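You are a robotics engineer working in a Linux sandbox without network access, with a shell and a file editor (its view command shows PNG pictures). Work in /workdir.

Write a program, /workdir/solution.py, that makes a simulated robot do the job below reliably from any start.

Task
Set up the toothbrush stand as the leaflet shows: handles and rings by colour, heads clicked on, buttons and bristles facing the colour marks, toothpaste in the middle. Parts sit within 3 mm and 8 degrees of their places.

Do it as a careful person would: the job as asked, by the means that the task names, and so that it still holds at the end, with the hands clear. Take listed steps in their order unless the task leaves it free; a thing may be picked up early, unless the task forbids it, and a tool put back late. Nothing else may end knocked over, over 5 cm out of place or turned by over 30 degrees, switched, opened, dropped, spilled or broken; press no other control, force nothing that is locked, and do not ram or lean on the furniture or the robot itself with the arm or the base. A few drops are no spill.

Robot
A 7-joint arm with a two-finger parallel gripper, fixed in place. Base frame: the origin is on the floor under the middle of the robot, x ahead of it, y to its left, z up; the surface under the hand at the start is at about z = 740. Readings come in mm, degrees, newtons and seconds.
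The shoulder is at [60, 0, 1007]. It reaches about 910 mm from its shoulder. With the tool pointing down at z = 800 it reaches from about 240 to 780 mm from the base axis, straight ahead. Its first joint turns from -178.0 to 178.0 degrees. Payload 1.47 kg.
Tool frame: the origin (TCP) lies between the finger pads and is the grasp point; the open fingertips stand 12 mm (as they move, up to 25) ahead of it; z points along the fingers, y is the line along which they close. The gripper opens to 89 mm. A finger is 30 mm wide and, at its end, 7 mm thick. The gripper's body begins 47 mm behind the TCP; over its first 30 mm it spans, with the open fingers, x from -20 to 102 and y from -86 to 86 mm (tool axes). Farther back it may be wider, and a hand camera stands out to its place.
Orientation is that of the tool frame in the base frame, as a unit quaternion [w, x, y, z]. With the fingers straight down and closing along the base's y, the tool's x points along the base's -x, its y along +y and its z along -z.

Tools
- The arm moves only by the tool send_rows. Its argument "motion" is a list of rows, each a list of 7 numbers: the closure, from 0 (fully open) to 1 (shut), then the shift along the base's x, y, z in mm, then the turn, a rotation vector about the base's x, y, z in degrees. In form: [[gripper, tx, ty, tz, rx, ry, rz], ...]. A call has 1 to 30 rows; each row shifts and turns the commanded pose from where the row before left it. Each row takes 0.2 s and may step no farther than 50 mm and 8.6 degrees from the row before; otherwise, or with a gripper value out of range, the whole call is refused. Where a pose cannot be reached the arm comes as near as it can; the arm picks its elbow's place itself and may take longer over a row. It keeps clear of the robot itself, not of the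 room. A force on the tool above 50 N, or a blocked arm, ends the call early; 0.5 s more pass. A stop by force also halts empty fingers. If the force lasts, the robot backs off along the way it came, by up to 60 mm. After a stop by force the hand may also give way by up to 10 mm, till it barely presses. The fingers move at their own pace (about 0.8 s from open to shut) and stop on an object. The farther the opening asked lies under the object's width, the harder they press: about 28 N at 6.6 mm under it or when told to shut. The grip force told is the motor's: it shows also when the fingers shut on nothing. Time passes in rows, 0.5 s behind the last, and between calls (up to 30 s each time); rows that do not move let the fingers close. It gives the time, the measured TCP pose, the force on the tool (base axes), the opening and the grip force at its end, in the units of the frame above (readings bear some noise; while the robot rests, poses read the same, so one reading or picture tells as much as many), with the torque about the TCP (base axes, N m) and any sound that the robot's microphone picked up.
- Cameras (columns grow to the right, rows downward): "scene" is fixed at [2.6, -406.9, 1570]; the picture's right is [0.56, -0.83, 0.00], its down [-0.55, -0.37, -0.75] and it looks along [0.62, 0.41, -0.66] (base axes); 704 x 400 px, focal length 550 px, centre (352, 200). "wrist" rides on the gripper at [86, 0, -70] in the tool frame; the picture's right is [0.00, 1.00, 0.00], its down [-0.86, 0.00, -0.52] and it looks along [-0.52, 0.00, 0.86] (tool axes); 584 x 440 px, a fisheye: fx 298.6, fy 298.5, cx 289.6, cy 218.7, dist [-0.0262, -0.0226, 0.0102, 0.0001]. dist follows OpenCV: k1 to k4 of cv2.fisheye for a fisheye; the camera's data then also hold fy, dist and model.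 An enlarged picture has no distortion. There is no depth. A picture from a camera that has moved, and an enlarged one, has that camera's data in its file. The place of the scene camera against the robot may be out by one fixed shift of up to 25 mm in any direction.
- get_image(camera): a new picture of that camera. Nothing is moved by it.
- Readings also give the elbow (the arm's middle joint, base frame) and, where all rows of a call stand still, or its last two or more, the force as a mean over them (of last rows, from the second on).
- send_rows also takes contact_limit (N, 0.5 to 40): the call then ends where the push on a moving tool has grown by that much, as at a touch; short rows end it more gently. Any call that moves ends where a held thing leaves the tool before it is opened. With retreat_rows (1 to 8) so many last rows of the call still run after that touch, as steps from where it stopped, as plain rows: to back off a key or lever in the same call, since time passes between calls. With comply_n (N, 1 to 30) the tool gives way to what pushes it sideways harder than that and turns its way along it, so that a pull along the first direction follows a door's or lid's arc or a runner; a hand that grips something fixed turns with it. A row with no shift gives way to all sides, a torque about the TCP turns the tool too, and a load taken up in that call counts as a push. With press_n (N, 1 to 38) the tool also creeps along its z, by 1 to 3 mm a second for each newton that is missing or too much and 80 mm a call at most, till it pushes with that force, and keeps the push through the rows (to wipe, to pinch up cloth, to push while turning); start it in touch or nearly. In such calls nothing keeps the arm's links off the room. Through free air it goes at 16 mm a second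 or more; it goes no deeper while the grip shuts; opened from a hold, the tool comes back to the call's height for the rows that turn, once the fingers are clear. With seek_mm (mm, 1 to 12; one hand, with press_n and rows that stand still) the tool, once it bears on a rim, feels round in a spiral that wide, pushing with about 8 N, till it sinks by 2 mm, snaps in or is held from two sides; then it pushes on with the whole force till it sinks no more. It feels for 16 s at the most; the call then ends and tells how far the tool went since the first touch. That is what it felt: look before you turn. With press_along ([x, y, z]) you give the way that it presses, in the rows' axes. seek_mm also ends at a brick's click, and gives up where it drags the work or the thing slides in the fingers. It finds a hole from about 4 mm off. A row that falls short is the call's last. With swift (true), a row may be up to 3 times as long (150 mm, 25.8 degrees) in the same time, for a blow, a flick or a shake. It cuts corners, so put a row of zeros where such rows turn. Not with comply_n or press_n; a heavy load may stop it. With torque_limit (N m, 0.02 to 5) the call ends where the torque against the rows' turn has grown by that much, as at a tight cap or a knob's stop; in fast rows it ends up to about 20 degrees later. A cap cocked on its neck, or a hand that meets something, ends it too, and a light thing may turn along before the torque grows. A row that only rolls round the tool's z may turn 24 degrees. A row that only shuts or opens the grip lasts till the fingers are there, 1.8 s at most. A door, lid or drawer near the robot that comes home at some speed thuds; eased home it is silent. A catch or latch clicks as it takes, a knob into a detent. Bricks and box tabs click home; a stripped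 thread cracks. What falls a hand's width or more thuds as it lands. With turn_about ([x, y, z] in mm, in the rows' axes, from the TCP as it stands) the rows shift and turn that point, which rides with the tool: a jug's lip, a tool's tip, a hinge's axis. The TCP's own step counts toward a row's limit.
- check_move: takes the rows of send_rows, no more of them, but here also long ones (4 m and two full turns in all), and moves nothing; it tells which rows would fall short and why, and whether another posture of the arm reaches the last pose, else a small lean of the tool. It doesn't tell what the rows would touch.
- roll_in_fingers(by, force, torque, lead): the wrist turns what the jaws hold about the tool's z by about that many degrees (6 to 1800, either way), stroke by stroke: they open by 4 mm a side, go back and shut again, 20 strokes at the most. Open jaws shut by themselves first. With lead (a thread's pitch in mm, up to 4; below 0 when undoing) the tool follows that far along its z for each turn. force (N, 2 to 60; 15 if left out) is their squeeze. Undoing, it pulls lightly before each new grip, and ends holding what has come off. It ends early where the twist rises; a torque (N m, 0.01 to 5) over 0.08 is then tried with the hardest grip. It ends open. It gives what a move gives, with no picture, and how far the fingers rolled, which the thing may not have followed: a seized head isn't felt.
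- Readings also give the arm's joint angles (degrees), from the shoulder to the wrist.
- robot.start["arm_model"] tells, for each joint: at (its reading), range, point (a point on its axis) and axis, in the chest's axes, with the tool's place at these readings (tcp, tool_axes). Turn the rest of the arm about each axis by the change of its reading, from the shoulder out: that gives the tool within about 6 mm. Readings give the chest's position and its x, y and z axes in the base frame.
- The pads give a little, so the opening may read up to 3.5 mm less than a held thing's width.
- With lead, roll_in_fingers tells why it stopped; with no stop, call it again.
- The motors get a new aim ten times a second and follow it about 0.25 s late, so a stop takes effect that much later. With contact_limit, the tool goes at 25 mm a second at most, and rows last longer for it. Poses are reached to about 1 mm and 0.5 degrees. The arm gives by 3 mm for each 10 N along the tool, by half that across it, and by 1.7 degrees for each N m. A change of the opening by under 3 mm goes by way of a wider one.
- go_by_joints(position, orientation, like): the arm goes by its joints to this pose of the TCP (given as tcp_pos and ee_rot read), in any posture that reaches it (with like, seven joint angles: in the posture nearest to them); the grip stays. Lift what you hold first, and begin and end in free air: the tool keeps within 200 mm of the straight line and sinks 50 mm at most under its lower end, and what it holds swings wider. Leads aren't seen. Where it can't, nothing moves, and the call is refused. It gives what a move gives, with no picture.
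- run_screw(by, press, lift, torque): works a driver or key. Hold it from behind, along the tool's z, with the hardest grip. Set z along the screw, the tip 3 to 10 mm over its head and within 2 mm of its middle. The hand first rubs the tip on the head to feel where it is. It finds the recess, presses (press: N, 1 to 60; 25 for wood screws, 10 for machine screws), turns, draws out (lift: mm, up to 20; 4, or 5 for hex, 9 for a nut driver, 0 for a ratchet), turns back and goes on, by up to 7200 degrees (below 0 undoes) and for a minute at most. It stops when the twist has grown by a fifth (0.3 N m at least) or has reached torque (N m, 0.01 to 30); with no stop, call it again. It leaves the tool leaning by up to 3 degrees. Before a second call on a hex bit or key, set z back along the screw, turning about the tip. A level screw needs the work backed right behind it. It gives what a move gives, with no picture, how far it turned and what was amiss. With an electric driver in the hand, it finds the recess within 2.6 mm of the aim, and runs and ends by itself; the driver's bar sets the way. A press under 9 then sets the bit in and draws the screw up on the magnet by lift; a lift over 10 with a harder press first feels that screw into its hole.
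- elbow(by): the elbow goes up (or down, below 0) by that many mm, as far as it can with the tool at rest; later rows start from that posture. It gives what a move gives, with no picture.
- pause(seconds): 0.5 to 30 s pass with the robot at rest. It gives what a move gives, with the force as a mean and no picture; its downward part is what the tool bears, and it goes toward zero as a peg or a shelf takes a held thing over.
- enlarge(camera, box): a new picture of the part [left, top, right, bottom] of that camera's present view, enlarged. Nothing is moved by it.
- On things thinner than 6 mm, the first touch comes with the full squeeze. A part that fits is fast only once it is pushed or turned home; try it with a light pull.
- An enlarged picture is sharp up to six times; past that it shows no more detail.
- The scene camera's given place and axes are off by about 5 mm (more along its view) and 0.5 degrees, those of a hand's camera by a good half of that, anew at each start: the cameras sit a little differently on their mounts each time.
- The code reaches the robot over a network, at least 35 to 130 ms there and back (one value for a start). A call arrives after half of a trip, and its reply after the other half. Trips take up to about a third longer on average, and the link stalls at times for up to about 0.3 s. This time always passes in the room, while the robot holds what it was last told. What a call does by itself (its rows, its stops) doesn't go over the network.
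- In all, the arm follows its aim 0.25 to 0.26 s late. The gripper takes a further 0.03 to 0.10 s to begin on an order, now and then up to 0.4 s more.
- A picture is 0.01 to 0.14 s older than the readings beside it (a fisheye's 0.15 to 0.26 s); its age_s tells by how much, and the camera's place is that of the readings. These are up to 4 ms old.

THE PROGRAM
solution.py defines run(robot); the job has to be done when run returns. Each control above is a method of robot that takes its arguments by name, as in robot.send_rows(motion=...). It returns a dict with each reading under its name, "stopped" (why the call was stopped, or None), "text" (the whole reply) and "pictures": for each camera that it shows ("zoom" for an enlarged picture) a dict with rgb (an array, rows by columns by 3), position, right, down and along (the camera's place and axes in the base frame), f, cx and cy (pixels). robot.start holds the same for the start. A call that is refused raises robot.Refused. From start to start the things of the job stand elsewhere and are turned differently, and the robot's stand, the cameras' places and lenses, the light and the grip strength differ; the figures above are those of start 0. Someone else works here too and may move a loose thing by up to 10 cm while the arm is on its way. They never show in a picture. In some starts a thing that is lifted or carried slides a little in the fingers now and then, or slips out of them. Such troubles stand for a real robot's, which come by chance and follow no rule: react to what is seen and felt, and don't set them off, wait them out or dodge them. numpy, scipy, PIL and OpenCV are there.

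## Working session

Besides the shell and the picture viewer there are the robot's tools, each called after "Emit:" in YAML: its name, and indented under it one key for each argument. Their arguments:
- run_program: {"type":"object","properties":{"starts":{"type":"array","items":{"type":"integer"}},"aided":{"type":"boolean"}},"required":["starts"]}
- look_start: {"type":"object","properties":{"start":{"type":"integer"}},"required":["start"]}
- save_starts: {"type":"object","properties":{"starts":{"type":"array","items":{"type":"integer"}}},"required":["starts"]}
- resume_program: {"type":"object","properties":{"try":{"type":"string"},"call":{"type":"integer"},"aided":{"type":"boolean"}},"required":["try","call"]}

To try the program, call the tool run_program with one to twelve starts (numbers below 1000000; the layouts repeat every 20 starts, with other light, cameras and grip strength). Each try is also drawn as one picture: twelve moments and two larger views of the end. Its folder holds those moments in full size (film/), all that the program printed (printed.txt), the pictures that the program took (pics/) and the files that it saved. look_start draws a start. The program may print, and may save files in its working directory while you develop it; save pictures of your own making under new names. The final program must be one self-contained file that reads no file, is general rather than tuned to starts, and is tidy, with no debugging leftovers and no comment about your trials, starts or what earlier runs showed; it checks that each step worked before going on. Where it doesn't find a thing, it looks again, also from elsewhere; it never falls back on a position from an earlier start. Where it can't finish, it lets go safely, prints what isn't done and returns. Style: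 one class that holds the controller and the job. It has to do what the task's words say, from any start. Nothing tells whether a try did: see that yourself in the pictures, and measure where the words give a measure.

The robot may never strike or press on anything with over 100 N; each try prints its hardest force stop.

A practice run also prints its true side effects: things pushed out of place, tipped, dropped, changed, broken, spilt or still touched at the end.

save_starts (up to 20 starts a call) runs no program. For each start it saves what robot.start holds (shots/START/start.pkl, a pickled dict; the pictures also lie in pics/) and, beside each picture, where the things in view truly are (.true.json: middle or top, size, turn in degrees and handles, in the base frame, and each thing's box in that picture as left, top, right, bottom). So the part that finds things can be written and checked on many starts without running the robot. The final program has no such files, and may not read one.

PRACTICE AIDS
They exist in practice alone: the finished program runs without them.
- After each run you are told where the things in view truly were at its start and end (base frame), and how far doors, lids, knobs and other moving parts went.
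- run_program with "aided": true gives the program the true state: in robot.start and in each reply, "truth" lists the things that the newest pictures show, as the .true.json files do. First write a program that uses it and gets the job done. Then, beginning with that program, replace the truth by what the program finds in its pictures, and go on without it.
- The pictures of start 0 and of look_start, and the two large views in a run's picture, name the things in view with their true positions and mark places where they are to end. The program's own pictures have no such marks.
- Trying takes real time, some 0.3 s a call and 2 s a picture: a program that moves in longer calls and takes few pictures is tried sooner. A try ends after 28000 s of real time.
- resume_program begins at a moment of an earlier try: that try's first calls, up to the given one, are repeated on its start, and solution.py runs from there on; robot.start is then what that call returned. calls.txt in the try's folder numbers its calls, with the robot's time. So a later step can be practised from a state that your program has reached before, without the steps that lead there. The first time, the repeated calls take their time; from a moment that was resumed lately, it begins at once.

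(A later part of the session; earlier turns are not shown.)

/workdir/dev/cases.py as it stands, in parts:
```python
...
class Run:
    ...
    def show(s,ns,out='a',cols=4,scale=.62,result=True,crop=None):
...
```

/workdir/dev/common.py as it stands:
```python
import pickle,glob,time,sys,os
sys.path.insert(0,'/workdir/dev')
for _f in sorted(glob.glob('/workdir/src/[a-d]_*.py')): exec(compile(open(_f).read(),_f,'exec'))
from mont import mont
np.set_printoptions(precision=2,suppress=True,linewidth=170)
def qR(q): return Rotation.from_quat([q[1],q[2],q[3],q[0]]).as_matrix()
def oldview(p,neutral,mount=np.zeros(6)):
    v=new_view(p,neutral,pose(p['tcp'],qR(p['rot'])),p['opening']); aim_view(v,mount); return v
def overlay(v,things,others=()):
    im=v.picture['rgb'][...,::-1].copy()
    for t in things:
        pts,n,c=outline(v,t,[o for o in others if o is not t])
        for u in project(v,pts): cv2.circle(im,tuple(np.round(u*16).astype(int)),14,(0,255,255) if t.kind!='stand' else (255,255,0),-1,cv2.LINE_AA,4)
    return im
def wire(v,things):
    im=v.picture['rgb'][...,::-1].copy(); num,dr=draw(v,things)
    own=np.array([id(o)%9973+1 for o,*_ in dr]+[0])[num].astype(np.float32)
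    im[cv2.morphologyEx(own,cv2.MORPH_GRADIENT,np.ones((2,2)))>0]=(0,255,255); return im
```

```bash
cd /workdir; cat dev/wrap.py dev/ed.py dev/cases.py dev/mock.py dev/m20.sh; ls runs | tail -20
```

```text
# ---- practice wrapper (not part of the final program)
import pickle, time, builtins, traceback
_f = open('log.txt', 'w'); _t0 = time.time(); _cases = []
np.set_printoptions(precision=1, suppress=True, linewidth=200)
def LOG(*a): builtins.print(*a, file=_f, flush=True)
class Abort(Exception): pass
_n = [0]; _mute = [False]; _rng = np.random.default_rng(); BUDGET = 9; CALLS = 1400; DROPS = dict(handle=0.12, ring=0.06, head=0.3, paste=0.5)
def print(*a):
    builtins.print(*a); LOG('PRINT', *a); _n[0] += 1
    if _n[0] > BUDGET: raise Abort()
class Proxy:
    def __init__(s, r): s._r = r; s.start = r.start; s.Refused = r.Refused; s.n = 0; s.truth = []; s.clock = 0; s.pics = 0; s.drop = None
    def __getattr__(s, name):
        def call(**k):
            if s.drop is not None and name == 'send_rows':
                m = k['motion']
                if s.drop < len(m) - 3:
                    for row in m[s.drop:s.drop + 3]: row[0] = 0.45
                    k['motion'] = m; LOG('DROP at row', s.drop, 'of', len(m)); s.drop = None
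                else: s.drop = None if 'contact_limit' in k or m[0][0] < 0.99 else max(0, s.drop - len(m))
            r = getattr(s._r, name)(**k); s.n += 1
            if s.n > CALLS: raise Abort()
            s.clock = r.get('clock', s.clock)
            for cam, p in r['pictures'].items(): p['id'] = 'P%d' % s.pics; p['truth'] = r.get('truth'); s.pics += 1
            if 'tcp_pos' in r and not r['pictures']:
                snd = [l for l in r['text'].split('\n') if 'sound' in l or 'hear' in l]
                LOG('   .%d %s%s t%.0f' % (s.n, name, len(k.get('motion', [])), s.clock), 'r%.0f' % (time.time() - _t0), k.get('contact_limit', ''), r['tcp_pos'], 'F', r['force'], 'op', r['opening'], 'q', np.round(r['joint angles']).astype(int), r['stopped'] or '', *snd)
            return r
        return call
def _state(j, t):
    return dict(kind=t.kind, colour=t.colour, pose=t.pose, lost=t.lost, faced=t.faced, seat=t.seat, host=[i for i, o in enumerate(j.things) if o is t.host])
def _vs_truth(t, truth):
    key = dict(stand='toothbrush stand', rack='brush head rack', paste='toothpaste dispenser', head='brush head', leaflet='leaflet', handle='%s toothbrush handle' % (t.colour,), ring='%s ring' % (t.colour,))[t.kind]
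    T = [x for x in truth or [] if x['name'] == key]
    if not T or t.pose is None: return '?'
    m = middle_of(t) if t.kind != 'leaflet' else (t.pose @ [0, 96.5, 133, 1])[:3]; x = min(T, key=lambda x: length(m - x['centre']))
    return 'err %s yaw %.0f tilt %.0f/%s' % (m - x['centre'], wrapped(bearing(t.pose[:3, 0]) - x['yaw']) if t.kind not in ('ring', 'paste') else 0, tilt_of(t.pose), x['tilt'])
class Logged(StandJob):
    def snap(s, what, thing, views, **k):
        return dict(what=what, thing=[i for i, o in enumerate(s.things) if o is thing][0], things=[_state(s, t) for t in s.things], held=s.held is thing, tool=s.tool, table=s.table, mount=s.mount.copy(), neutral=s.neutral, args=k,
                    views=[dict({a: b for a, b in v.picture.items() if a != 'rgb'}, tool=v.tool, opening=v.opening) for v in views])
    def measure(s, thing, views, *a, **k):
        c = s.snap('measure', thing, views, a=a, k=k); before = thing.pose
        ok = StandJob.measure(s, thing, views, *a, **k); c['ok'] = ok; c['result'] = thing.pose; _cases.append(c)
        if not _mute[0]: LOG('M%d' % (len(_cases) - 1), thing.name, 'held' if thing is s.held else 'on ' + thing.host.kind if thing.host else '', views[-1].picture['id'], 'f%.0f' % views[-1].picture['f'], 'ok' if ok else 'FAIL', 'q %.2f %.2f' % thing.quality, 'moved', thing.pose[:3, 3] - before[:3, 3], turn_between(before, thing.pose), 'faced' * int(thing.faced), _vs_truth(thing, views[-1].picture['truth']))
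        return ok
    def search(s, thing, views, *a, **k):
        c = s.snap('search', thing, views, a=a, k=k); r = StandJob.search(s, thing, views, *a, **k); c['result'] = r; _cases.append(c)
        LOG('S%d' % (len(_cases) - 1), thing.name, 'propped' * len(k), '%.2f' % r[1], r[0] is not None and r[0][:3, 3], _vs_truth(SimpleNamespace(**dict(vars(thing), pose=r[0])), [t for v in views for t in v.picture['truth'] or []]))
        return r
    def calibrate(s, roam):
        r = StandJob.calibrate(s, roam); LOG('CAL', s.mount.round(2).tolist(), 'table %.2f' % s.table, s.stand.colour, s.stand.quality, s.stand.pose[:3, 3], '%.1f' % bearing(s.stand.pose[:3, 0]), _vs_truth(s.stand, [t for v in s.overview for t in v.picture['truth'] or []])); return r
    def close_view(s, *a, **k):
        v = StandJob.close_view(s, *a, **k); _cases.append(s.snap('view', s.stand, [v])); return v
    def glance(s):
        for t in s.things: t.glanced = None
        r = StandJob.glance(s); LOG('G', s.robot.n, [t.name for t in r], *['%s %.2f/%.1f' % (t.name, *t.glanced) for t in s.things if t.glanced and t.glanced[1] > .3]); return r
    def plan_for(s, part, place):
        p = StandJob.plan_for(s, part, place); LOG('PLAN', part.name, *(('to', p.host.name if p.host else 'table', 'lean %.0f cost %.1f' % (180 - tilt_of(p.grasp), p.cost), p.goal[:3, 3]) if p else ('NONE',))); return p
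    def sight_in_hand(s, part, goal, host):
        before = part.pose; n = len(_cases); _mute[0] = True
        try: g = StandJob.sight_in_hand(s, part, goal, host)
        finally: _mute[0] = False
        T = _cases[n]['views'][0]['truth']; ms = [c for c in _cases[n + 1:] if c['held']]
        LOG('H%d' % (n + 1), part.name, ['%.2f' % c['ok'] for c in ms], 'was', _vs_truth(SimpleNamespace(**dict(vars(part), pose=before)), T), 'now', _vs_truth(part, T), *(('host q%.2f' % host.quality[0], _vs_truth(host, T)) if host and host.kind == 'handle' else ()))
        return g
    def lift(s, part):
        StandJob.lift(s, part); s.lifts = getattr(s, 'lifts', 0) + 1
        if DROPS and not getattr(part, 'dropped', 0) and _rng.random() < DROPS.get(part.kind, 0): s.robot.drop = _rng.integers(1, 18); part.dropped = 1
    def misfit(s, place):
        m = StandJob.misfit(s, place); LOG('FIT', place.colour, place.kind, m) if m[0] < 20 else 0; return m
def run(robot):
    r = Proxy(robot)
    try: Logged(r).work()
    except Abort: builtins.print('ABORTED')
    except Exception: LOG(traceback.format_exc()); builtins.print('CRASHED, see log')
    finally:
        pickle.dump(_cases, open('cases.pkl', 'wb')); LOG('END real %.0f cpu %.0f calls %d pics %d clock %.0f' % (time.time() - _t0, time.process_time(), r.n, r.pics, r.clock))
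A='/workdir/src/a_shapes.py'; B='/workdir/src/b_vision.py'; C='/workdir/src/c_plans.py'; D='/workdir/src/d_job.py'; W='/workdir/dev/wrap.py'
def sub(f,a,b,n=1):
    s=open(f).read(); assert s.count(a)>=1,(f,a); open(f,'w').write(s.replace(a,b) if n==0 else s.replace(a,b,n))
def span(f,a,z,b):
    s=open(f).read(); i=s.index(a); k=s.index(z,i+1); open(f,'w').write(s[:i]+b+s[k:])
exec(open('/workdir/dev/common.py').read())
_w=open('/workdir/dev/wrap.py').read(); exec(_w[_w.index('def _vs_truth'):_w.index('class Logged')])
class Run:
    def __init__(s,d):
        s.d=glob.glob('/workdir/runs/'+d+'*')[0]; s.C=pickle.load(open(s.d+'/cases.pkl','rb'))
        s.files=[f for f in sorted(glob.glob(s.d+'/pics/*.png'),key=lambda f:int(os.path.basename(f).split('_')[0])) if not os.path.basename(f).startswith('000')]
        ids=sorted({v['id'] for c in s.C for v in c['views']})
        s.old={i:k for k,i in enumerate(ids)} if not ids[0].startswith('P') else None
    def rgb(s,i): return cv2.imread(s.files[s.old[i] if s.old else int(i[1:])])[...,::-1].copy()
    def job(s,n):
        c=s.C[n]; j=StandJob(SimpleNamespace(start=pickle.load(open('/workdir/shots/0/start.pkl','rb'))))
        for t,st in zip(j.things,c['things']):
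            t.colour=st['colour']; t.shape=shape_of(t.kind,t.colour); t.pose=st['pose']; t.lost=st['lost']; t.faced=st['faced']; t.host=j.things[st['host'][0]] if st['host'] else None
        for t,st in zip(j.things,c['things']):
            t.seat=st.get('seat')
            if t.host and t.seat is None:
                l=(np.linalg.inv(t.host.pose)@t.pose)[:3,3]
                t.seat={'handle':[min(SOCKETS,key=lambda x:abs(x-l[0])),0,22],'paste':[0,0,22],'ring':[0,0,SHOULDER],'head':[min(PEGS,key=lambda x:abs(x-l[0])),0,RACK_TOP] if t.host.kind=='rack' else [0,0,NECK_TOP]}[t.kind]
        j.table,j.mount,j.neutral,j.tool=c['table'],c['mount'].copy(),c['neutral'],c['tool']; th=j.things[c['thing']]
        if c['held']: j.held=th
        V=[]
        for v in c['views']:
            w=new_view(dict(v,rgb=s.rgb(v['id'])),j.neutral,v['tool'],v['opening']); aim_view(w,j.mount); V.append(w)
        return j,th,V,c
    def show(s,ns,out='a',cols=4,scale=.62,result=True,crop=None):
        ims=[]
        for n in ns:
            j,t,V,c=s.job(n); v=V[-1]
            if result and c['what']=='measure': t.pose=c['result']
            im=overlay(v,[t],j.known(t)) if c['what']=='measure' else v.picture['rgb'][...,::-1].copy()
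            if crop:
                u=project(v,carried(t.pose,np.array([crop[0]],float)))[0]; h=crop[1]*v.picture['f']/length(middle_of(t)-v.origin)
                im=cv2.resize(cv2.getRectSubPix(im,(int(2*h),int(2*h)),tuple(u)),(584,584),interpolation=cv2.INTER_CUBIC)
            cv2.putText(im,str(n),(5,30),0,1,(255,0,0),2); ims.append(im)
        mont(ims,'/workdir/view/%s.png'%out,cols,scale)
exec(open('/workdir/dev/common.py').read())
import json
wood_round=lambda spots,*a: np.ones(len(spots))
class Mock:
    class Refused(Exception): pass
    def __init__(s,n):
        s.start=pickle.load(open(f'/workdir/shots/{n}/start.pkl','rb')); s.ch=arm_chain(s.start); s.q=np.array(s.start['joint angles']); s.cmd=forward(s.ch,s.q[None])[0][0]
        s.op=89; s.calls=0; s.rows=0; s.worst=0; s.elbows=0; s.job=None; s.text=''; s.j4=[]
    def track(s,t,null=False):
        for _ in range(3):
            tools,points,axes=forward(s.ch,s.q[None])
            e=np.r_[t[:3,3]-tools[0,:3,3],300*np.radians(turn_between(tools[0],t))]
            if length(e)<.3 and not null: break
            J=np.concatenate([np.cross(axes[0],tools[0,:3,3]-points[0]),300*axes[0]],axis=1)
            d=np.degrees(J@np.linalg.solve(J.T@J+30*np.eye(6),e))
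            s.q=np.clip(s.q+d/max(1,np.abs(d).max()/10),*s.ch.limits.T)
    def reply(s,stopped=None):
        t=forward(s.ch,s.q[None])[0][0]; s.calls+=1
        return {'tcp_pos':t[:3,3],'ee_rot':np.roll(Rotation.from_matrix(t[:3,:3]).as_quat(),1),'opening':s.op,'stopped':stopped,'joint angles':s.q.copy(),'force':[0,0,0],'text':s.text}
    def send_rows(s,motion,contact_limit=None):
        m=np.array(motion); assert len(m)<=30 and length(m[:,1:4]).max()<=50 and length(m[:,4:]).max()<=8.6
        stop=None; s.text='snap' if contact_limit==17 else ''
        for r in m:
            n=pose(s.cmd[:3,3]+r[1:4],turn(r[4:])@s.cmd[:3,:3])
            if contact_limit and s.job.held and r[3]<0 and (n@s.job.hold)[2,3]<s.floor-.01:
                n=shifted(n,UP*(s.floor-(n@s.job.hold)[2,3])); stop='touch'
            for t in between(s.cmd,n,[.5,1]): s.track(t)
            s.cmd=n; s.rows+=1; s.j4.append(s.q[3])
            if stop: break
        s.op=89*(1-m[-1,0]) if m[-1,0]<1 else s.width-1
        return s.reply(stop)
    def pause(s,seconds): return s.reply()
    def go_by_joints(s,position,orientation,like):
        s.q=np.array(like); s.cmd=pose(position,qR(orientation)); return s.reply()
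    def elbow(s,by):
        s.elbows+=1
        for _ in range(60):
            tools,points,axes=forward(s.ch,s.q[None]); J=np.concatenate([np.cross(axes[0],tools[0,:3,3]-points[0]),300*axes[0]],axis=1)
            n=np.linalg.svd(J.T)[2][-1]; z=forward(s.ch,np.array([s.q+3*n,s.q,s.q-3*n]))[1][:,3,2]; k=np.argmax(z)
            if k==1: break
            s.q=s.q+3*n*(1-k); s.track(s.cmd,True)
        return s.reply()
def truth_things(n):
    T={}
    for f in sorted(glob.glob(f'/workdir/shots/{n}/pics/*.true.json')):
        for t in json.load(open(f))['things']: T[(t['name'],tuple(t['centre']))]=t
    if n<10:
        for p in pickle.load(open(f'/workdir/runs/009_start{20+n}/log.pkl','rb')):
            for t in p['truth'] or []: T[(t['name'],tuple(t['centre']))]=t
    return list(T.values())
class Dry(StandJob):
    def wide_picture(s): return None
    def close_view(s,*a,**k): return 1
    def glance(s): return []
    def measure(s,t,*a,**k): t.faced=True; return True
    def explore(s):
        T=truth_things(s.n); heads=list(s.heads); seen=set()
        for t in T:
            n=t['name']; c=n.split()[0]
            if n in seen and n!='brush head': continue
            seen.add(n)
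            th=s.stand if 'stand' in n else s.paste if 'paste' in n else s.rack if 'rack' in n else s.leaflet if 'leaflet' in n else s.handles[c] if 'handle' in n else s.rings[c] if 'ring' in n else None
            P=pose([*t['centre'][:2],750 if n=='brush head' else 740],spin(t['yaw']))
            if n=='brush head':
                P=P@pose([0,2,0])
                if not heads or any(h.pose is not None and length(h.pose[:3,3]-P[:3,3])<9 for h in s.heads): continue
                th=heads.pop(); th.host=s.rack; th.seat=[0,0,0]
            if th is None: continue
            if th is s.leaflet: P=P@pose([0,-96.5,0])
            th.pose,th.lost=P,False
        if s.rack.lost:
            s.rack.pose=pose([*np.mean([h.pose[:2,3] for h in s.heads if not h.lost],axis=0),740],s.heads[-1].pose[:3,:3]); s.rack.lost=False
        s.missing=[t.name for t in s.things if t.lost]
        for t in s.things:
            if t.lost and t.kind!='leaflet': t.pose,t.lost=pose([430+40*s.random.random(),s.random.uniform(-300,300),740]),False
        for h in s.heads:
            if h.host: h.seat=(np.linalg.inv(s.rack.pose)@h.pose)[:3,3]
        s.stand.colour=COLOURS; s.neutral=None; s.log=[]; s.drifts=[]; s.low=[]
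        az,r,h,l=SURVEYS[0][0]; s.take_posture(pose(spin(az)@[r,0,740+h]+[60,0,0],leaning(az,l))); s.log=[]; s.drifts=[]; s.low=[]
    def plan_for(s,part,place):
        p=StandJob.plan_for(s,part,place)
        if p: s.last=p
        return p
    def grip(s,part,grasp):
        p=s.last; s.robot.width=WIDTH[part.kind]; s.robot.floor=p.goal[2,3]; s.robot.j4=[]; StandJob.grip(s,part,grasp)
    def let_go(s,part):
        StandJob.let_go(s,part); p=s.last; j4=min(s.robot.j4)
        s.log.append('%s%s%d:%.1f%s'%(part.kind[0].upper() if part.kind=='head' else part.kind[0],'' if p.host else '*',round(180-tilt_of(p.grasp)),p.cost,'(%d)'%j4 if j4<56 else ''))
    def calibrate(s,roam): return True
    def travel(s,t):
        StandJob.travel(s,t); s.drifts.append(s.drift())
    def route(s,t):
        r=StandJob.route(s,t); s.low.append(r[1].min()); return r
if __name__=='__main__':
  for n in map(int,sys.argv[1:]):
    t=time.time(); r=Mock(n); j=r.job=Dry(r); j.n=n
    try: j.work()
    except RuntimeError as e: print('CRASH',e)
    print(n,'%.0fs'%(time.time()-t),'miss',j.missing,'calls',r.calls,'rows',r.rows,'elb',r.elbows,'drift',np.sort(j.drifts)[-3:].round().astype(int),'gap',np.sort(j.low)[:2].round().astype(int),*j.log,flush=True)
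cd /workdir; export OMP_NUM_THREADS=1 OPENBLAS_NUM_THREADS=1; (timeout 560 python dev/mock.py 0 1 2 3 4 5 6 7 8 9 > /tmp/m1 2>&1 & timeout 560 python dev/mock.py 10 11 12 13 14 15 16 17 18 19 > /tmp/m2 2>&1; wait); cat /tmp/m1 /tmp/m2 | grep -v 'is set up' | sed 's/miss.*drift/drift/; s/ r[0-9]*:0\.[0-9] / /g; s/ r[0-9]*:0\.[0-9] / /g' | cut -c1-250 | tail -30
014_start5
015_start10
015_start4
015_start6
015_start7
015_start8
015_start9
016_start11
016_start12
016_start13
016_start14
016_start15
016_start4
018_start36
019_start37
019_start38
019_start39
019_start51
019_start53
019_start54
```

```bash
cd /workdir; grep -n 'PRINT\|DROP\|END' runs/019_start51/log.txt runs/019_start54/log.txt runs/019_start39/log.txt| cut -c1-200
```

```text
runs/019_start51/log.txt:59:DROP at row 2 of 12
runs/019_start51/log.txt:62:PRINT Setback: the orange handle slipped out of the fingers.
runs/019_start51/log.txt:341:PRINT Setback: the purple ring slipped out of the fingers.
runs/019_start51/log.txt:517:DROP at row 3 of 13
runs/019_start51/log.txt:520:PRINT Setback: the head slipped out of the fingers.
runs/019_start51/log.txt:542:DROP at row 0 of 10
runs/019_start51/log.txt:607:PRINT Setback: the head slipped out of the fingers.
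runs/019_start51/log.txt:743:DROP at row 0 of 13
runs/019_start51/log.txt:746:PRINT Setback: the head slipped out of the fingers.
runs/019_start51/log.txt:788:PRINT Setback: the fingers met something on their way to the head.
runs/019_start51/log.txt:842:PRINT Setback: the head meets something on its way.
runs/019_start51/log.txt:858:PRINT Setback: the head meets something on its way.
runs/019_start51/log.txt:914:PRINT Setback: the head slipped out of the fingers.
runs/019_start51/log.txt:1235:PRINT The stand is set up.
runs/019_start51/log.txt:1236:END real 2833 cpu 374 calls 1213 pics 306 clock 2094
runs/019_start54/log.txt:250:PRINT Setback: the fingers missed the red ring.
runs/019_start54/log.txt:301:DROP at row 4 of 16
runs/019_start54/log.txt:304:PRINT Setback: the purple ring slipped out of the fingers.
runs/019_start54/log.txt:361:DROP at row 3 of 12
runs/019_start54/log.txt:364:PRINT Setback: the red ring slipped out of the fingers.
runs/019_start54/log.txt:510:DROP at row 0 of 5
runs/019_start54/log.txt:513:PRINT Setback: the head slipped out of the fingers.
runs/019_start54/log.txt:617:DROP at row 2 of 7
runs/019_start54/log.txt:620:PRINT Setback: the head slipped out of the fingers.
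runs/019_start54/log.txt:801:PRINT Setback: the head still doesn't sit right.
runs/019_start54/log.txt:827:PRINT Setback: the head slipped out of the fingers.
runs/019_start54/log.txt:830:PRINT Setback: the arm fell short of its aim.
runs/019_start54/log.txt:974:PRINT Setback: the head still doesn't sit right.
runs/019_start54/log.txt:1008:PRINT Setback: the head slipped out of the fingers.
runs/019_start54/log.txt:1009:END real 2215 cpu 261 calls 946 pics 185 clock 1627
runs/019_start39/log.txt:211:PRINT Setback: the orange ring is no longer where it was.
runs/019_start39/log.txt:388:DROP at row 5 of 11
runs/019_start39/log.txt:391:PRINT Setback: the head slipped out of the fingers.
runs/019_start39/log.txt:418:DROP at row 6 of 11
runs/019_start39/log.txt:421:PRINT Setback: the head slipped out of the fingers.
runs/019_start39/log.txt:483:DROP at row 6 of 19
runs/019_start39/log.txt:486:PRINT Setback: the head slipped out of the fingers.
runs/019_start39/log.txt:506:PRINT Setback: the head can't be gripped where it is.
runs/019_start39/log.txt:700:PRINT Setback: the head can't be gripped where it is.
runs/019_start39/log.txt:715:PRINT Setback: the head can't be gripped where it is.
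runs/019_start39/log.txt:735:PRINT Setback: the head can't be gripped where it is.
runs/019_start39/log.txt:754:PRINT Setback: the head can't be gripped where it is.
runs/019_start39/log.txt:775:PRINT Setback: the head can't be gripped where it is.
runs/019_start39/log.txt:776:END real 1769 cpu 231 calls 723 pics 162 clock 1181
```

```bash
cd /workdir; sed -n '768,920p' runs/019_start51/log.txt | cut -c1-210 | sed 's/send_rows/s/; s/ r[0-9]* / /'
```

```text
   .759 elbow0 t1325  [391.9, 239.9, 1059.0] F [0.0, -0.2, 0.5] op 17.8 q [ 17 -32  16 138  12  52 -10] 
S285 head  0.55 [587.2  -6.1 747.2] err [ 1.6  0.8 -0.6] yaw 87 tilt 88/91
S286 head propped 0.53 [800.2 -55.6 753.3] err [  72.7   32.6 -164.7] yaw -172 tilt 39/0
   .762 s7 t1333  [458.3, 77.2, 1019.5] F [0.5, -0.3, -0.1] op 17.8 q [ 13 -26  -7 138  13  53 -42] 
   .763 s9 t1335  [461.5, -89.3, 994.1] F [0.5, 0.0, -1.0] op 17.8 q [  9 -24 -31 139  18  51 -76] 
   .764 elbow0 t1336  [461.6, -89.3, 994.1] F [0.1, -0.4, 0.2] op 17.8 q [ -8 -21 -15 139  27  53 -83] 
M288 head  P181 f1583 ok q 0.82 0.50 moved [-0.4  0.2  0. ] [-29.1   5.6   0. ]  err [ 1.   0.3 -1.6] yaw 87 tilt 90/91
   .766 s11 t1340  [504.7, -173.5, 957.8] F [-0.1, 0.2, -1.3] op 17.8 q [ -14   15  -28  107   44   86 -131] 
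   .767 elbow0 t1341  [504.7, -173.6, 957.9] F [0.2, 0.2, -0.1] op 17.8 q [ -14   15  -28  107   44   86 -131] 
M290 head  P182 f1510 ok q 0.84 0.55 moved [-0.1 -0.1  0.6] [-76.   18.3  -0.6] faced err [ 0.6 -1.1  0.4] yaw -63 tilt 91/91
G 769 [] leaflet 0.30/0.4 stand 0.34/0.7 paste 0.57/0.9 rack 0.66/0.7 head 0.41/0.9
PLAN head to table lean 60 cost 14.1 [580.   0. 740.]
   .770 s1 t1344  [504.7, -173.6, 957.9] F [0.4, -0.6, 0.3] op 32.1 q [ -14   15  -28  107   44   86 -131] 
   .771 s11 t1347  [488.5, -119.2, 921.0] F [-0.4, 0.6, 0.3] op 32.1 q [   4    0  -20  124    1   59 -128] 
   .772 elbow0 t1348  [488.6, -119.5, 921.2] F [0.1, -0.3, -0.5] op 32.1 q [   4    1  -20  124    1   59 -128] 
   .773 s12 t1351  [522.6, 8.7, 953.9] F [-0.4, 0.7, 0.8] op 32.1 q [  13  -12   -6  140  -39   37 -127] 
   .774 s9 t1354  [522.3, 29.6, 841.3] F [0.3, -0.1, -0.5] op 32.1 q [  10    3   -4  143  -69   21 -100] 
M292 head  P184 f1188 ok q 0.84 0.56 moved [-0.4  1.  -0.3] [ 0.1  0.1 -0.2] faced err [ 0.2 -0.   0.1] yaw -64 tilt 91/91
   .776 s1 t1355  [525.0, 29.2, 836.6] F [0.3, -0.1, -0.1] op 32.1 q [ 10   4  -4 142 -70  21 -99] 
   .777 s16 t1359 5 [556.5, 6.9, 772.8] F [0.0, -0.5, 2.6] op 31.7 q [  8  19  -7 133 -88  16 -84] stopped in row 16: the force on the tool changed by as much as was asked; the commanded pose now 
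PRINT Setback: the fingers met something on their way to the head.
   .778 s6 t1361  [535.5, 22.2, 815.3] F [0.4, 0.0, 1.0] op 32.0 q [  9   9  -5 139 -76  19 -94] 
   .779 s7 t1363  [536.6, 22.7, 979.5] F [-1.1, -0.2, 0.0] op 32.0 q [  12  -13   -3  137  -39   37 -132] 
   .780 s13 t1366  [584.6, -11.1, 974.7] F [0.1, -0.3, -0.2] op 32.0 q [   8    2  -10  117    3   50 -118] 
   .781 s15 t1370  [684.9, -27.5, 994.7] F [0.7, 0.6, -0.5] op 32.0 q [ -6  22 -11  94  51  64 -99] 
M294 purple handle on stand P185 f1196 ok q 0.90 0.59 moved [-0.2  0.1 -0. ] [ 0.1  0.1 -1.8] faced err [ 1.3 -0.8 -0.3] yaw 5 tilt 0/0
S295 head  0.29 [772.9 -30.4 747.2] err [  58.8   51.1 -200.7] yaw -16 tilt 89/0
   .785 s6 t1373  [631.7, 120.6, 1008.1] F [-0.2, 0.4, 0.0] op 32.0 q [ 17   4  -9 115  25  37 -50] 
   .786 s9 t1376  [519.8, 287.2, 1060.6] F [-0.3, 0.0, 0.8] op 32.0 q [ 24 -13   8 136   6  12  -4] 
   .789 s12 t1379  [600.9, 0.4, 1059.6] F [-0.3, -0.7, 0.1] op 32.0 q [  3 -13  -3 137  -2  12   2] 
   .792 s12 t1382  [519.1, -284.7, 1061.3] F [0.6, -0.2, 0.0] op 32.0 q [-19 -14 -14 136 -10  12   8] 
   .795 s8 t1385  [392.4, -241.3, 1061.7] F [0.3, 1.2, 0.0] op 32.0 q [-19 -31 -14 137 -11  52   9] 
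   .798 s10 t1388  [471.9, 0.7, 1060.6] F [-0.8, 0.0, -0.1] op 32.0 q [  2 -30  -1 137  -1  51   1] 
   .801 s10 t1391  [392.6, 239.4, 1060.9] F [0.9, -0.2, -0.2] op 32.0 q [ 22 -31  11 137   9  52  -7] 
S296 head  0.33 [ 570.5 -202.3  748. ] err [ 1.1 -1.5  0.4] yaw -5 tilt 88/90
S297 head propped -1.00 False ?
   .804 s9 t1399  [491.0, -2.7, 1024.7] F [-0.1, 0.5, -1.2] op 32.0 q [ 11 -23 -15 135   9  50 -35] 
   .805 s11 t1402  [429.8, -267.8, 996.6] F [-0.1, 0.2, -0.1] op 32.0 q [  2 -19 -44 134  15  46 -67] 
   .806 elbow0 t1403  [429.8, -267.8, 996.9] F [-0.3, -0.3, 1.2] op 32.0 q [-10 -16 -33 133  22  47 -71] 
M299 head  P200 f1661 ok q 0.87 0.12 moved [ 1.   0.4 -0.2] [28.  47.9 -1.4] faced err [ 0.8 -0.3  0.3] yaw 7 tilt 91/90
   .808 s11 t1407  [425.9, -360.1, 961.6] F [-0.1, 0.4, -0.2] op 32.0 q [ -23   22  -46  102   53   87 -128] 
   .809 elbow0 t1408  [425.9, -360.2, 961.9] F [-0.4, 0.0, 0.1] op 32.0 q [ -33   19  -32  103   49   84 -126] 
M301 head  P201 f1523 ok q 0.81 0.35 moved [ 0.2 -0.  -0.3] [-0.7 -1.2  0. ] faced err [ 1.  -0.3 -0.1] yaw 3 tilt 91/90
G 811 [] leaflet 0.29/0.3 paste 0.66/0.6 rack 0.71/1.0 head 0.37/0.9 head 0.09/0.9
PLAN head to table lean 60 cost 11.6 [ 495.  -202.9  740. ]
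   .812 s10 t1414  [455.4, -338.8, 960.1] F [0.2, 0.8, -0.3] op 32.0 q [-27  20 -34 101  48  83 -78] 
   .813 elbow0 t1415  [455.2, -338.9, 960.2] F [-0.6, 0.3, 0.4] op 32.0 q [-27  20 -34 101  48  83 -78] 
   .814 s10 t1417  [487.2, -314.3, 960.4] F [-0.5, 0.3, 0.3] op 32.0 q [-20  21 -37  99  46  82 -28] 
   .815 elbow0 t1418  [487.2, -314.5, 960.4] F [-0.3, -0.3, 0.8] op 32.0 q [-41  18 -11 100  39  78 -24] 
   .816 s10 t1421  [515.5, -288.7, 960.9] F [-1.2, -0.1, -0.5] op 32.0 q [-33  19 -14  97  37  77  25] 
   .817 s13 t1424  [536.7, -264.8, 843.6] F [-0.2, -0.3, -0.1] op 32.0 q [-28  28 -14 103  42  64  54] 
M303 head  P203 f1207 ok q 0.85 0.58 moved [-0.5 -0.5 -0.3] [-0.3  0.5  0. ] faced err [ 0.5 -0.9 -0.1] yaw -2 tilt 90/90
   .819 s1 t1426  [539.3, -262.6, 839.0] F [0.0, 0.8, 0.1] op 32.0 q [-27  29 -14 103  42  63  55] 
   .820 s16 t1430 5 [559.1, -227.3, 772.2] F [-0.1, -0.6, 0.6] op 32.0 q [-25  35 -11 105  46  54  52] 
   .821 s2 t1431  [559.1, -227.3, 771.0] F [-0.3, -0.3, -0.1] op 32.0 q [-25  35 -11 105  47  54  52] 
   .822 s2 t1432  [558.0, -227.6, 771.2] F [0.1, 0.2, 0.7] op 32.0 q [-25  35 -11 105  47  55  52] 
   .823 s1 t1433  [557.9, -227.5, 771.3] F [-0.2, -1.1, 1.1] op 11.7 q [-25  35 -11 105  47  55  52] 
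   .824 s3 t1434  [557.9, -227.4, 786.0] F [-0.9, -0.3, -0.1] op 11.7 q [-25  33 -11 106  46  56  53] 
   .825 s12 t1438  [532.3, -226.2, 808.3] F [-0.3, 0.4, 0.0] op 11.7 q [-34  30  -6 108  46  62   7] 
   .826 s12 t1441  [510.0, -223.6, 806.8] F [0.5, 0.0, 0.2] op 11.7 q [-43  30   0 111  49  65 -44] 
   .827 s12 t1444  [494.1, -221.1, 810.1] F [-0.5, 0.3, 0.0] op 11.7 q [-53  30   6 114  52  67 -96] 
   .828 s14 t1448  [481.9, -222.5, 783.6] F [0.9, -0.4, 0.4] op 11.7 q [ -62   35   13  115   56   67 -146] 
H305 head ['0.61', '0.62', '0.59', '0.57', '0.68'] was err [ 0.3 -0.7  0.4] yaw 11 tilt 0/1 now err [ 1.4 -0.  -2.7] yaw 1 tilt 2/1
   .830 s13 t1450 4 [482.9, -223.6, 782.8] F [-0.3, 0.0, 1.2] op 11.7 q [ -62   37   12  112   53   69 -145] stopped in row 5: the force on the tool changed by as much as was asked; the commanded 
   .831 s6 t1452  [481.5, -224.3, 797.6] F [-0.5, -0.6, 0.3] op 11.7 q [ -62   35   12  113   52   70 -144] 
H311 head ['0.61', '0.64', '0.63', '0.62', '0.68'] was err [ 0.9  0.1 -1.7] yaw 1 tilt 1/1 now err [ 1.2 -0.2 -1.7] yaw 0 tilt 1/1
   .833 s11 t1456 4 [482.7, -225.3, 783.0] F [-1.0, -0.3, 1.7] op 11.7 q [ -61   40   12  107   47   74 -144] stopped in row 9: the force on the tool changed by as much as was asked; the commanded
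   .834 s6 t1458  [482.3, -224.5, 797.7] F [0.2, -0.5, -0.6] op 11.7 q [ -61   38   12  108   47   75 -143] 
H317 head ['0.66', '0.68', '0.68', '0.67', '0.73'] was err [ 1.   0.  -1.7] yaw 0 tilt 1/0 now err [ 1.2  0.1 -1.4] yaw 1 tilt 1/0
   .836 s6 t1460 4 [483.0, -225.6, 782.5] F [0.8, 0.3, 0.2] op 11.7 q [ -61   41   12  105   46   75 -143] stopped in row 6: the force on the tool changed by as much as was asked; the commanded po
   .837 s6 t1462  [483.6, -226.1, 798.2] F [-0.7, -0.8, 0.3] op 11.7 q [ -61   39   12  106   46   76 -142] 
H323 head ['0.68', '0.69', '0.68', '0.00', '0.72'] was err [ 1.  -0.3 -1.6] yaw 1 tilt 0/2 now err [ 1.2  0.2 -1.6] yaw 1 tilt 2/2
   .839 s6 t1465 4 [483.3, -227.0, 781.9] F [-0.5, 0.0, 1.6] op 11.7 q [ -62   42   12  105   47   76 -145] stopped in row 6: the force on the tool changed by as much as was asked; the commanded p
   .840 s6 t1467  [483.2, -226.5, 796.3] F [0.0, 0.1, 0.1] op 11.7 q [ -62   40   13  105   47   77 -144] 
PRINT Setback: the head meets something on its way.
   .841 s11 t1471  [437.9, -191.7, 815.7] F [-0.2, 0.4, 0.5] op 11.7 q [ -46   27    8  110   21   75 -110] 
   .842 s10 t1474  [437.4, -207.0, 821.0] F [0.2, -0.1, 0.1] op 11.7 q [-29  21   3 114  -8  67 -80] 
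   .843 s12 t1477  [490.6, -207.7, 788.2] F [-0.3, 0.0, -0.1] op 11.7 q [-16  23   0 119 -36  51 -48] 
H329 head ['0.59', '0.59', '0.57', '0.00', '0.64'] was err [ 0.1 -2.2 -0.6] yaw 13 tilt 90/92 now err [ 1.5 -0.9  0. ] yaw -2 tilt 92/92
   .845 s4 t1479 4 [490.1, -208.6, 785.5] F [-0.3, 0.5, 1.4] op 11.7 q [-16  24   0 120 -35  50 -49] stopped in row 3: the force on the tool changed by as much as was asked; the commanded pose now
   .846 s6 t1481  [490.4, -208.2, 800.7] F [0.7, 0.0, 0.5] op 11.7 q [-16  22   1 120 -34  52 -50] 
H335 head ['0.55', '0.59'] was err [ 1.5 -1.  -0.4] yaw -13 tilt 91/90 now err [ 1.1 -0.7 -0.6] yaw -1 tilt 90/90
   .848 s6 t1483 4 [491.7, -208.5, 785.4] F [0.9, 0.4, 1.3] op 11.7 q [-16  24   0 119 -35  50 -50] stopped in row 5: the force on the tool changed by as much as was asked; the commanded pose now 
   .849 s6 t1484  [491.1, -208.7, 801.0] F [1.2, -0.2, 0.5] op 11.7 q [-16  22   1 119 -35  52 -51] 
H338 head ['0.56', '0.57'] was err [ 0.7 -0.2 -0.3] yaw -6 tilt 90/89 now err [ 1.1 -0.5 -0.2] yaw 0 tilt 89/89
   .851 s6 t1487 4 [490.0, -209.3, 785.2] F [-1.2, 0.4, 0.2] op 11.7 q [-16  24   0 119 -36  50 -49] stopped in row 5: the force on the tool changed by as much as was asked; the commanded pose now
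   .852 s6 t1488  [489.5, -209.1, 799.6] F [1.0, -0.5, 0.1] op 11.7 q [-16  22   0 120 -35  52 -50] 
H341 head ['0.54', '0.52', '0.28', '0.26', '0.57'] was err [ 1.3 -0.  -0.7] yaw -5 tilt 90/89 now err [ 0.9  0.  -0.5] yaw -0 tilt 89/89
   .854 s6 t1491 4 [489.8, -208.4, 785.3] F [0.5, -0.1, 0.6] op 11.7 q [-16  24   0 119 -36  51 -49] stopped in row 5: the force on the tool changed by as much as was asked; the commanded pose now
   .855 s6 t1493  [489.4, -209.1, 800.3] F [-0.3, -0.4, -0.3] op 11.7 q [-16  22   0 119 -35  52 -50] 
PRINT Setback: the head meets something on its way.
   .856 s6 t1495  [469.6, -246.1, 786.2] F [-0.3, -0.3, 0.5] op 11.7 q [-19  22  -2 122 -38  48 -52] 
H347 head ['0.57', '0.64'] was err [ 1.  -1.3  0.1] yaw -1 tilt 90/90 now err [ 1.1 -0.9  0.2] yaw -0 tilt 90/90
   .858 s4 t1498 4 [470.7, -246.2, 777.1] F [0.5, -0.5, 1.0] op 11.3 q [-18  24  -2 121 -38  48 -50] stopped in row 4: the force on the tool changed by as much as was asked; the commanded pose now
   .859 s6 t1499  [470.5, -246.5, 792.2] F [0.0, 0.6, 0.2] op 11.3 q [-18  22  -2 121 -38  49 -52] 
H350 head ['0.29', '0.29', '0.00', '0.00', '0.00', '0.00', '0.00', '0.00', '0.00', '0.00', '0.00', '0.00', '0.30'] was err [ 1.9 -0.5 -1.9] yaw -75 tilt 90/78 now err [ 3.5  1.3 -1.3] yaw -11 tilt 83/78
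   .861 s11 t1504 4 [469.7, -245.1, 776.6] F [-0.3, -0.8, 0.2] op 11.3 q [-14  26  -4 120 -45  51 -42] 
   .862 s10 t1506 4 [469.9, -245.6, 771.6] F [0.3, 0.3, 1.4] op 11.3 q [-14  26  -4 120 -45  51 -41] stopped in row 6: the force on the tool changed by as much as was asked; the commanded pose now
   .863 s1 t1507  [469.8, -245.7, 771.6] F [-0.7, -0.1, -0.6] op 32.1 q [-14  26  -4 120 -45  51 -41] 
   .864 s11 t1510  [491.9, -200.6, 841.6] F [-0.5, 1.0, 1.0] op 32.1 q [-10  19  -1 117 -39  62 -45] 
   .865 s12 t1514  [548.1, -154.5, 953.2] F [-0.5, -0.1, -0.3] op 32.1 q [-18  17   1  96  -1  78 -76] 
   .866 s12 t1517  [676.4, -159.0, 994.5] F [-0.1, 0.4, -0.5] op 32.1 q [ -34   30    9   81   40   72 -101] 
M364 teal handle on stand P214 f1185 ok q 0.88 0.61 moved [-0.5 -0.  -0. ] [ 0.2  0.1 -1. ] faced err [ 1.3 -0.7 -0.3] yaw 2 tilt 0/0
   .868 s11 t1520  [608.8, -70.1, 1102.7] F [-1.0, 0.1, -1.0] op 32.1 q [-22 -10   9 121  35  36 -50] 
M366 teal handle on stand P215 f1134 ok q 0.90 0.54 moved [ 0.3 -0.2 -0. ] [-0.2 -0.1  0. ] faced err [ 1.6 -0.6 -0.3] yaw 2 tilt 0/0
M367 head on handle P215 f1134 FAIL q 0.01 -0.60 moved [0. 0. 0.] [0. 0. 0.]  err [ 4.1 61.8  6.2] yaw 0 tilt 0/0
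S368 head  -1.00 False ?
   .872 s7 t1524  [595.6, 112.9, 1074.4] F [-0.2, -0.8, -0.1] op 32.1 q [-14 -13  24 129  27  24 -31] 
   .873 elbow0 t1525  [595.6, 112.4, 1074.8] F [0.0, 0.4, -0.4] op 32.1 q [-14 -13  24 129  27  24 -32] 
   .874 s9 t1528  [516.9, 287.1, 1061.6] F [0.2, 0.1, -0.4] op 32.1 q [ -6 -17  38 135  31  15 -23] 
   .875 elbow0 t1529  [516.9, 287.0, 1061.5] F [0.5, -0.6, 0.0] op 32.1 q [ -6 -17  38 135  31  15 -23] 
   .878 s12 t1532  [598.6, 0.2, 1060.4] F [0.7, -0.2, -0.4] op 32.1 q [-25 -15  26 136  21  13 -16] 
   .879 elbow0 t1533  [598.6, 0.3, 1060.5] F [0.1, -0.4, -0.4] op 32.1 q [-25 -15  26 136  21  13 -16] 
   .882 s12 t1536  [517.9, -285.6, 1059.6] F [0.4, 0.0, -0.4] op 32.1 q [-47 -14  16 136  13  13 -10] 
   .885 s8 t1539  [390.9, -241.3, 1060.0] F [0.4, 0.8, -0.2] op 32.1 q [-52 -32  13 137  10  52  -9] 
   .888 s10 t1542  [467.7, 0.6, 1059.8] F [-0.1, 0.7, -1.3] op 32.1 q [-30 -34  25 137  20  54 -16] 
   .889 elbow0 t1543  [467.8, 0.4, 1059.5] F [-0.2, 0.4, 0.9] op 32.1 q [-22 -33  18 137  14  53 -12] 
   .892 s10 t1546  [392.0, 240.6, 1060.7] F [-0.6, 0.7, -0.6] op 32.1 q [  1 -35  28 136  23  55 -18] 
   .893 elbow0 t1547  [392.1, 240.4, 1060.6] F [0.4, 0.1, -0.1] op 32.1 q [  6 -34  24 136  19  54 -15] 
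S369 head  0.45 [ 526.8 -161.   745.7] err [-2.6 -7.6 -0.6] yaw 178 tilt 88/87
S370 head propped 0.27 [712.7  94.5 769.8] err [158.2  56.9  21.7] yaw -175 tilt 89/91
   .896 s7 t1554  [462.3, 76.2, 1030.9] F [0.0, 0.2, 0.6] op 32.1 q [ -1 -25   6 136  15  55 -36] 
   .897 s7 t1556  [461.2, -95.2, 1010.4] F [0.1, 0.1, 0.5] op 32.1 q [ -7 -21 -13 134  16  57 -60] 
   .898 s9 t1559  [392.3, -253.9, 996.8] F [0.9, -0.8, 0.0] op 32.1 q [-14 -19 -34 133  21  58 -87] 
   .899 elbow0 t1560  [392.3, -253.8, 996.8] F [-0.1, -0.8, 0.2] op 32.1 q [-14 -19 -34 133  21  58 -87] 
M372 head  P230 f1527 ok q 0.87 0.57 moved [5.9 5.9 1.3] [39.9 44.9 -2.4]  err [ 2.3 -0.9 -2. ] yaw -0 tilt 90/87
   .901 s9 t1563  [382.2, -310.8, 959.9] F [0.5, -0.9, 0.7] op 32.1 q [ -14    7  -50  118   45   80 -128] 
   .902 elbow0 t1564  [382.2, -310.9, 960.1] F [0.4, 0.9, -0.1] op 32.1 q [ -14    7  -50  118   45   80 -128] 
M374 head  P231 f1512 ok q 0.79 0.42 moved [-0.2  0.2  0.5] [33.9 39.5 -0.1]  err [ 1.2  0.1 -2. ] yaw -0 tilt 90/87
G 904 [] leaflet 0.35/0.4 paste 0.67/0.7 rack 0.69/1.0 head 0.43/0.9 head 0.27/0.9 head 0.70/0.9
PLAN head to table lean 60 cost 11.2 [511.1 164.2 740. ]
   .905 s11 t1570  [411.3, -287.3, 957.6] F [-0.2, 0.0, 0.2] op 32.1 q [ -8   5 -50 119  42  75 -74] 
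   .906 elbow0 t1571  [411.2, -287.7, 957.9] F [-0.1, 0.2, -0.1] op 32.1 q [ -8   5 -50 119  42  75 -74] 
   .907 s11 t1573  [440.8, -261.2, 957.0] F [0.6, -0.3, -0.9] op 32.1 q [ -3   4 -48 120  40  70 -19] 
   .908 elbow0 t1574  [441.1, -261.0, 957.1] F [0.0, -0.1, -0.4] op 32.1 q [ -3   4 -48 120  40  70 -19] 
   .909 s11 t1577  [468.3, -230.9, 957.5] F [0.3, 0.1, -0.1] op 32.1 q [  1   2 -45 121  37  65  35] 
   .910 elbow0 t1578  [468.3, -230.9, 957.5] F [-0.6, -0.2, -0.3] op 32.1 q [  1   2 -45 121  37  65  35] 
   .911 s13 t1581  [486.9, -208.5, 846.0] F [0.1, -0.2, -0.3] op 32.1 q [  1  14 -39 127  51  53  58] 
   .912 elbow0 t1582  [487.1, -208.5, 846.2] F [-0.3, 0.5, -0.2] op 32.1 q [  1  14 -39 127  51  53  58] 
M376 head  P233 f1130 ok q 0.82 0.65 moved [ 0.6  1.2 -1.9] [-1.3  1.4 -0.2]  err [ 1.6  1.4 -2.7] yaw -0 tilt 88/87
   .914 s2 t1584  [490.9, -202.1, 841.7] F [0.0, -0.4, 0.4] op 32.1 q [  2  15 -39 127  50  51  60] 
   .915 s16 t1587 5 [514.7, -175.3, 771.4] F [-0.6, -0.4, -0.3] op 32.1 q [  1  26 -32 125  64  46  52] 
   .916 s2 t1588  [515.2, -174.3, 771.6] F [-0.3, -0.2, -0.1] op 32.1 q [  1  26 -32 125  64  46  52] 
   .917 s1 t1590  [514.8, -174.4, 771.4] F [0.2, 1.0, -0.2] op 12.7 q [  1  26 -32 125  63  46  53] 
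   .918 s3 t1591  [515.1, -174.3, 786.4] F [0.1, 0.0, 0.2] op 0.0 q [  2  23 -33 126  61  46  55] 
   .919 pause0 t1593  [515.1, -174.4, 786.3] F [-0.5, -0.2, 0.7] op 0.0 q [  2  23 -33 126  61  46  55] 
PRINT Setback: the head slipped out of the fingers.
   .920 s1 t1594  [515.1, -174.4, 786.3] F [0.7, -0.7, 0.3] op 17.9 q [  2  23 -33 126  61  46  55] 
   .921 s6 t1596  [515.4, -175.0, 836.7] F [-0.6, 0.6, 0.0] op 17.9 q [  4  16 -36 126  52  48  63] 
   .922 s12 t1600  [558.8, -152.4, 1001.4] F [-0.7, 0.4, 0.6] op 17.9 q [  6   6 -36 110  37  67  50] 
   .923 elbow0 t1600  [558.8, -152.7, 1001.5] F [0.9, 0.0, 0.4] op 17.9 q [  6   6 -36 110  37  67  50] 
   .924 s11 t1603  [622.6, -108.9, 1005.2] F [1.7, 0.7, 0.1] op 17.9 q [  4  17 -32  97  45  73  -3] 
   .925 elbow0 t1604  [622.5, -109.0, 1005.4] F [0.3, -0.6, -0.1] op 17.9 q [  4  17 -32  97  45  73  -3] 
```

```bash
cd /workdir; cat > /tmp/s1.py <<'E'
exec(open('/workdir/dev/cases.py').read())
r=Run('019_start51'); r.show([292,305,329,350,372,376],cols=3,scale=.6)
E
export OMP_NUM_THREADS=1 OPENBLAS_NUM_THREADS=1; timeout 200 python /tmp/s1.py
```

```text
(no output)
```

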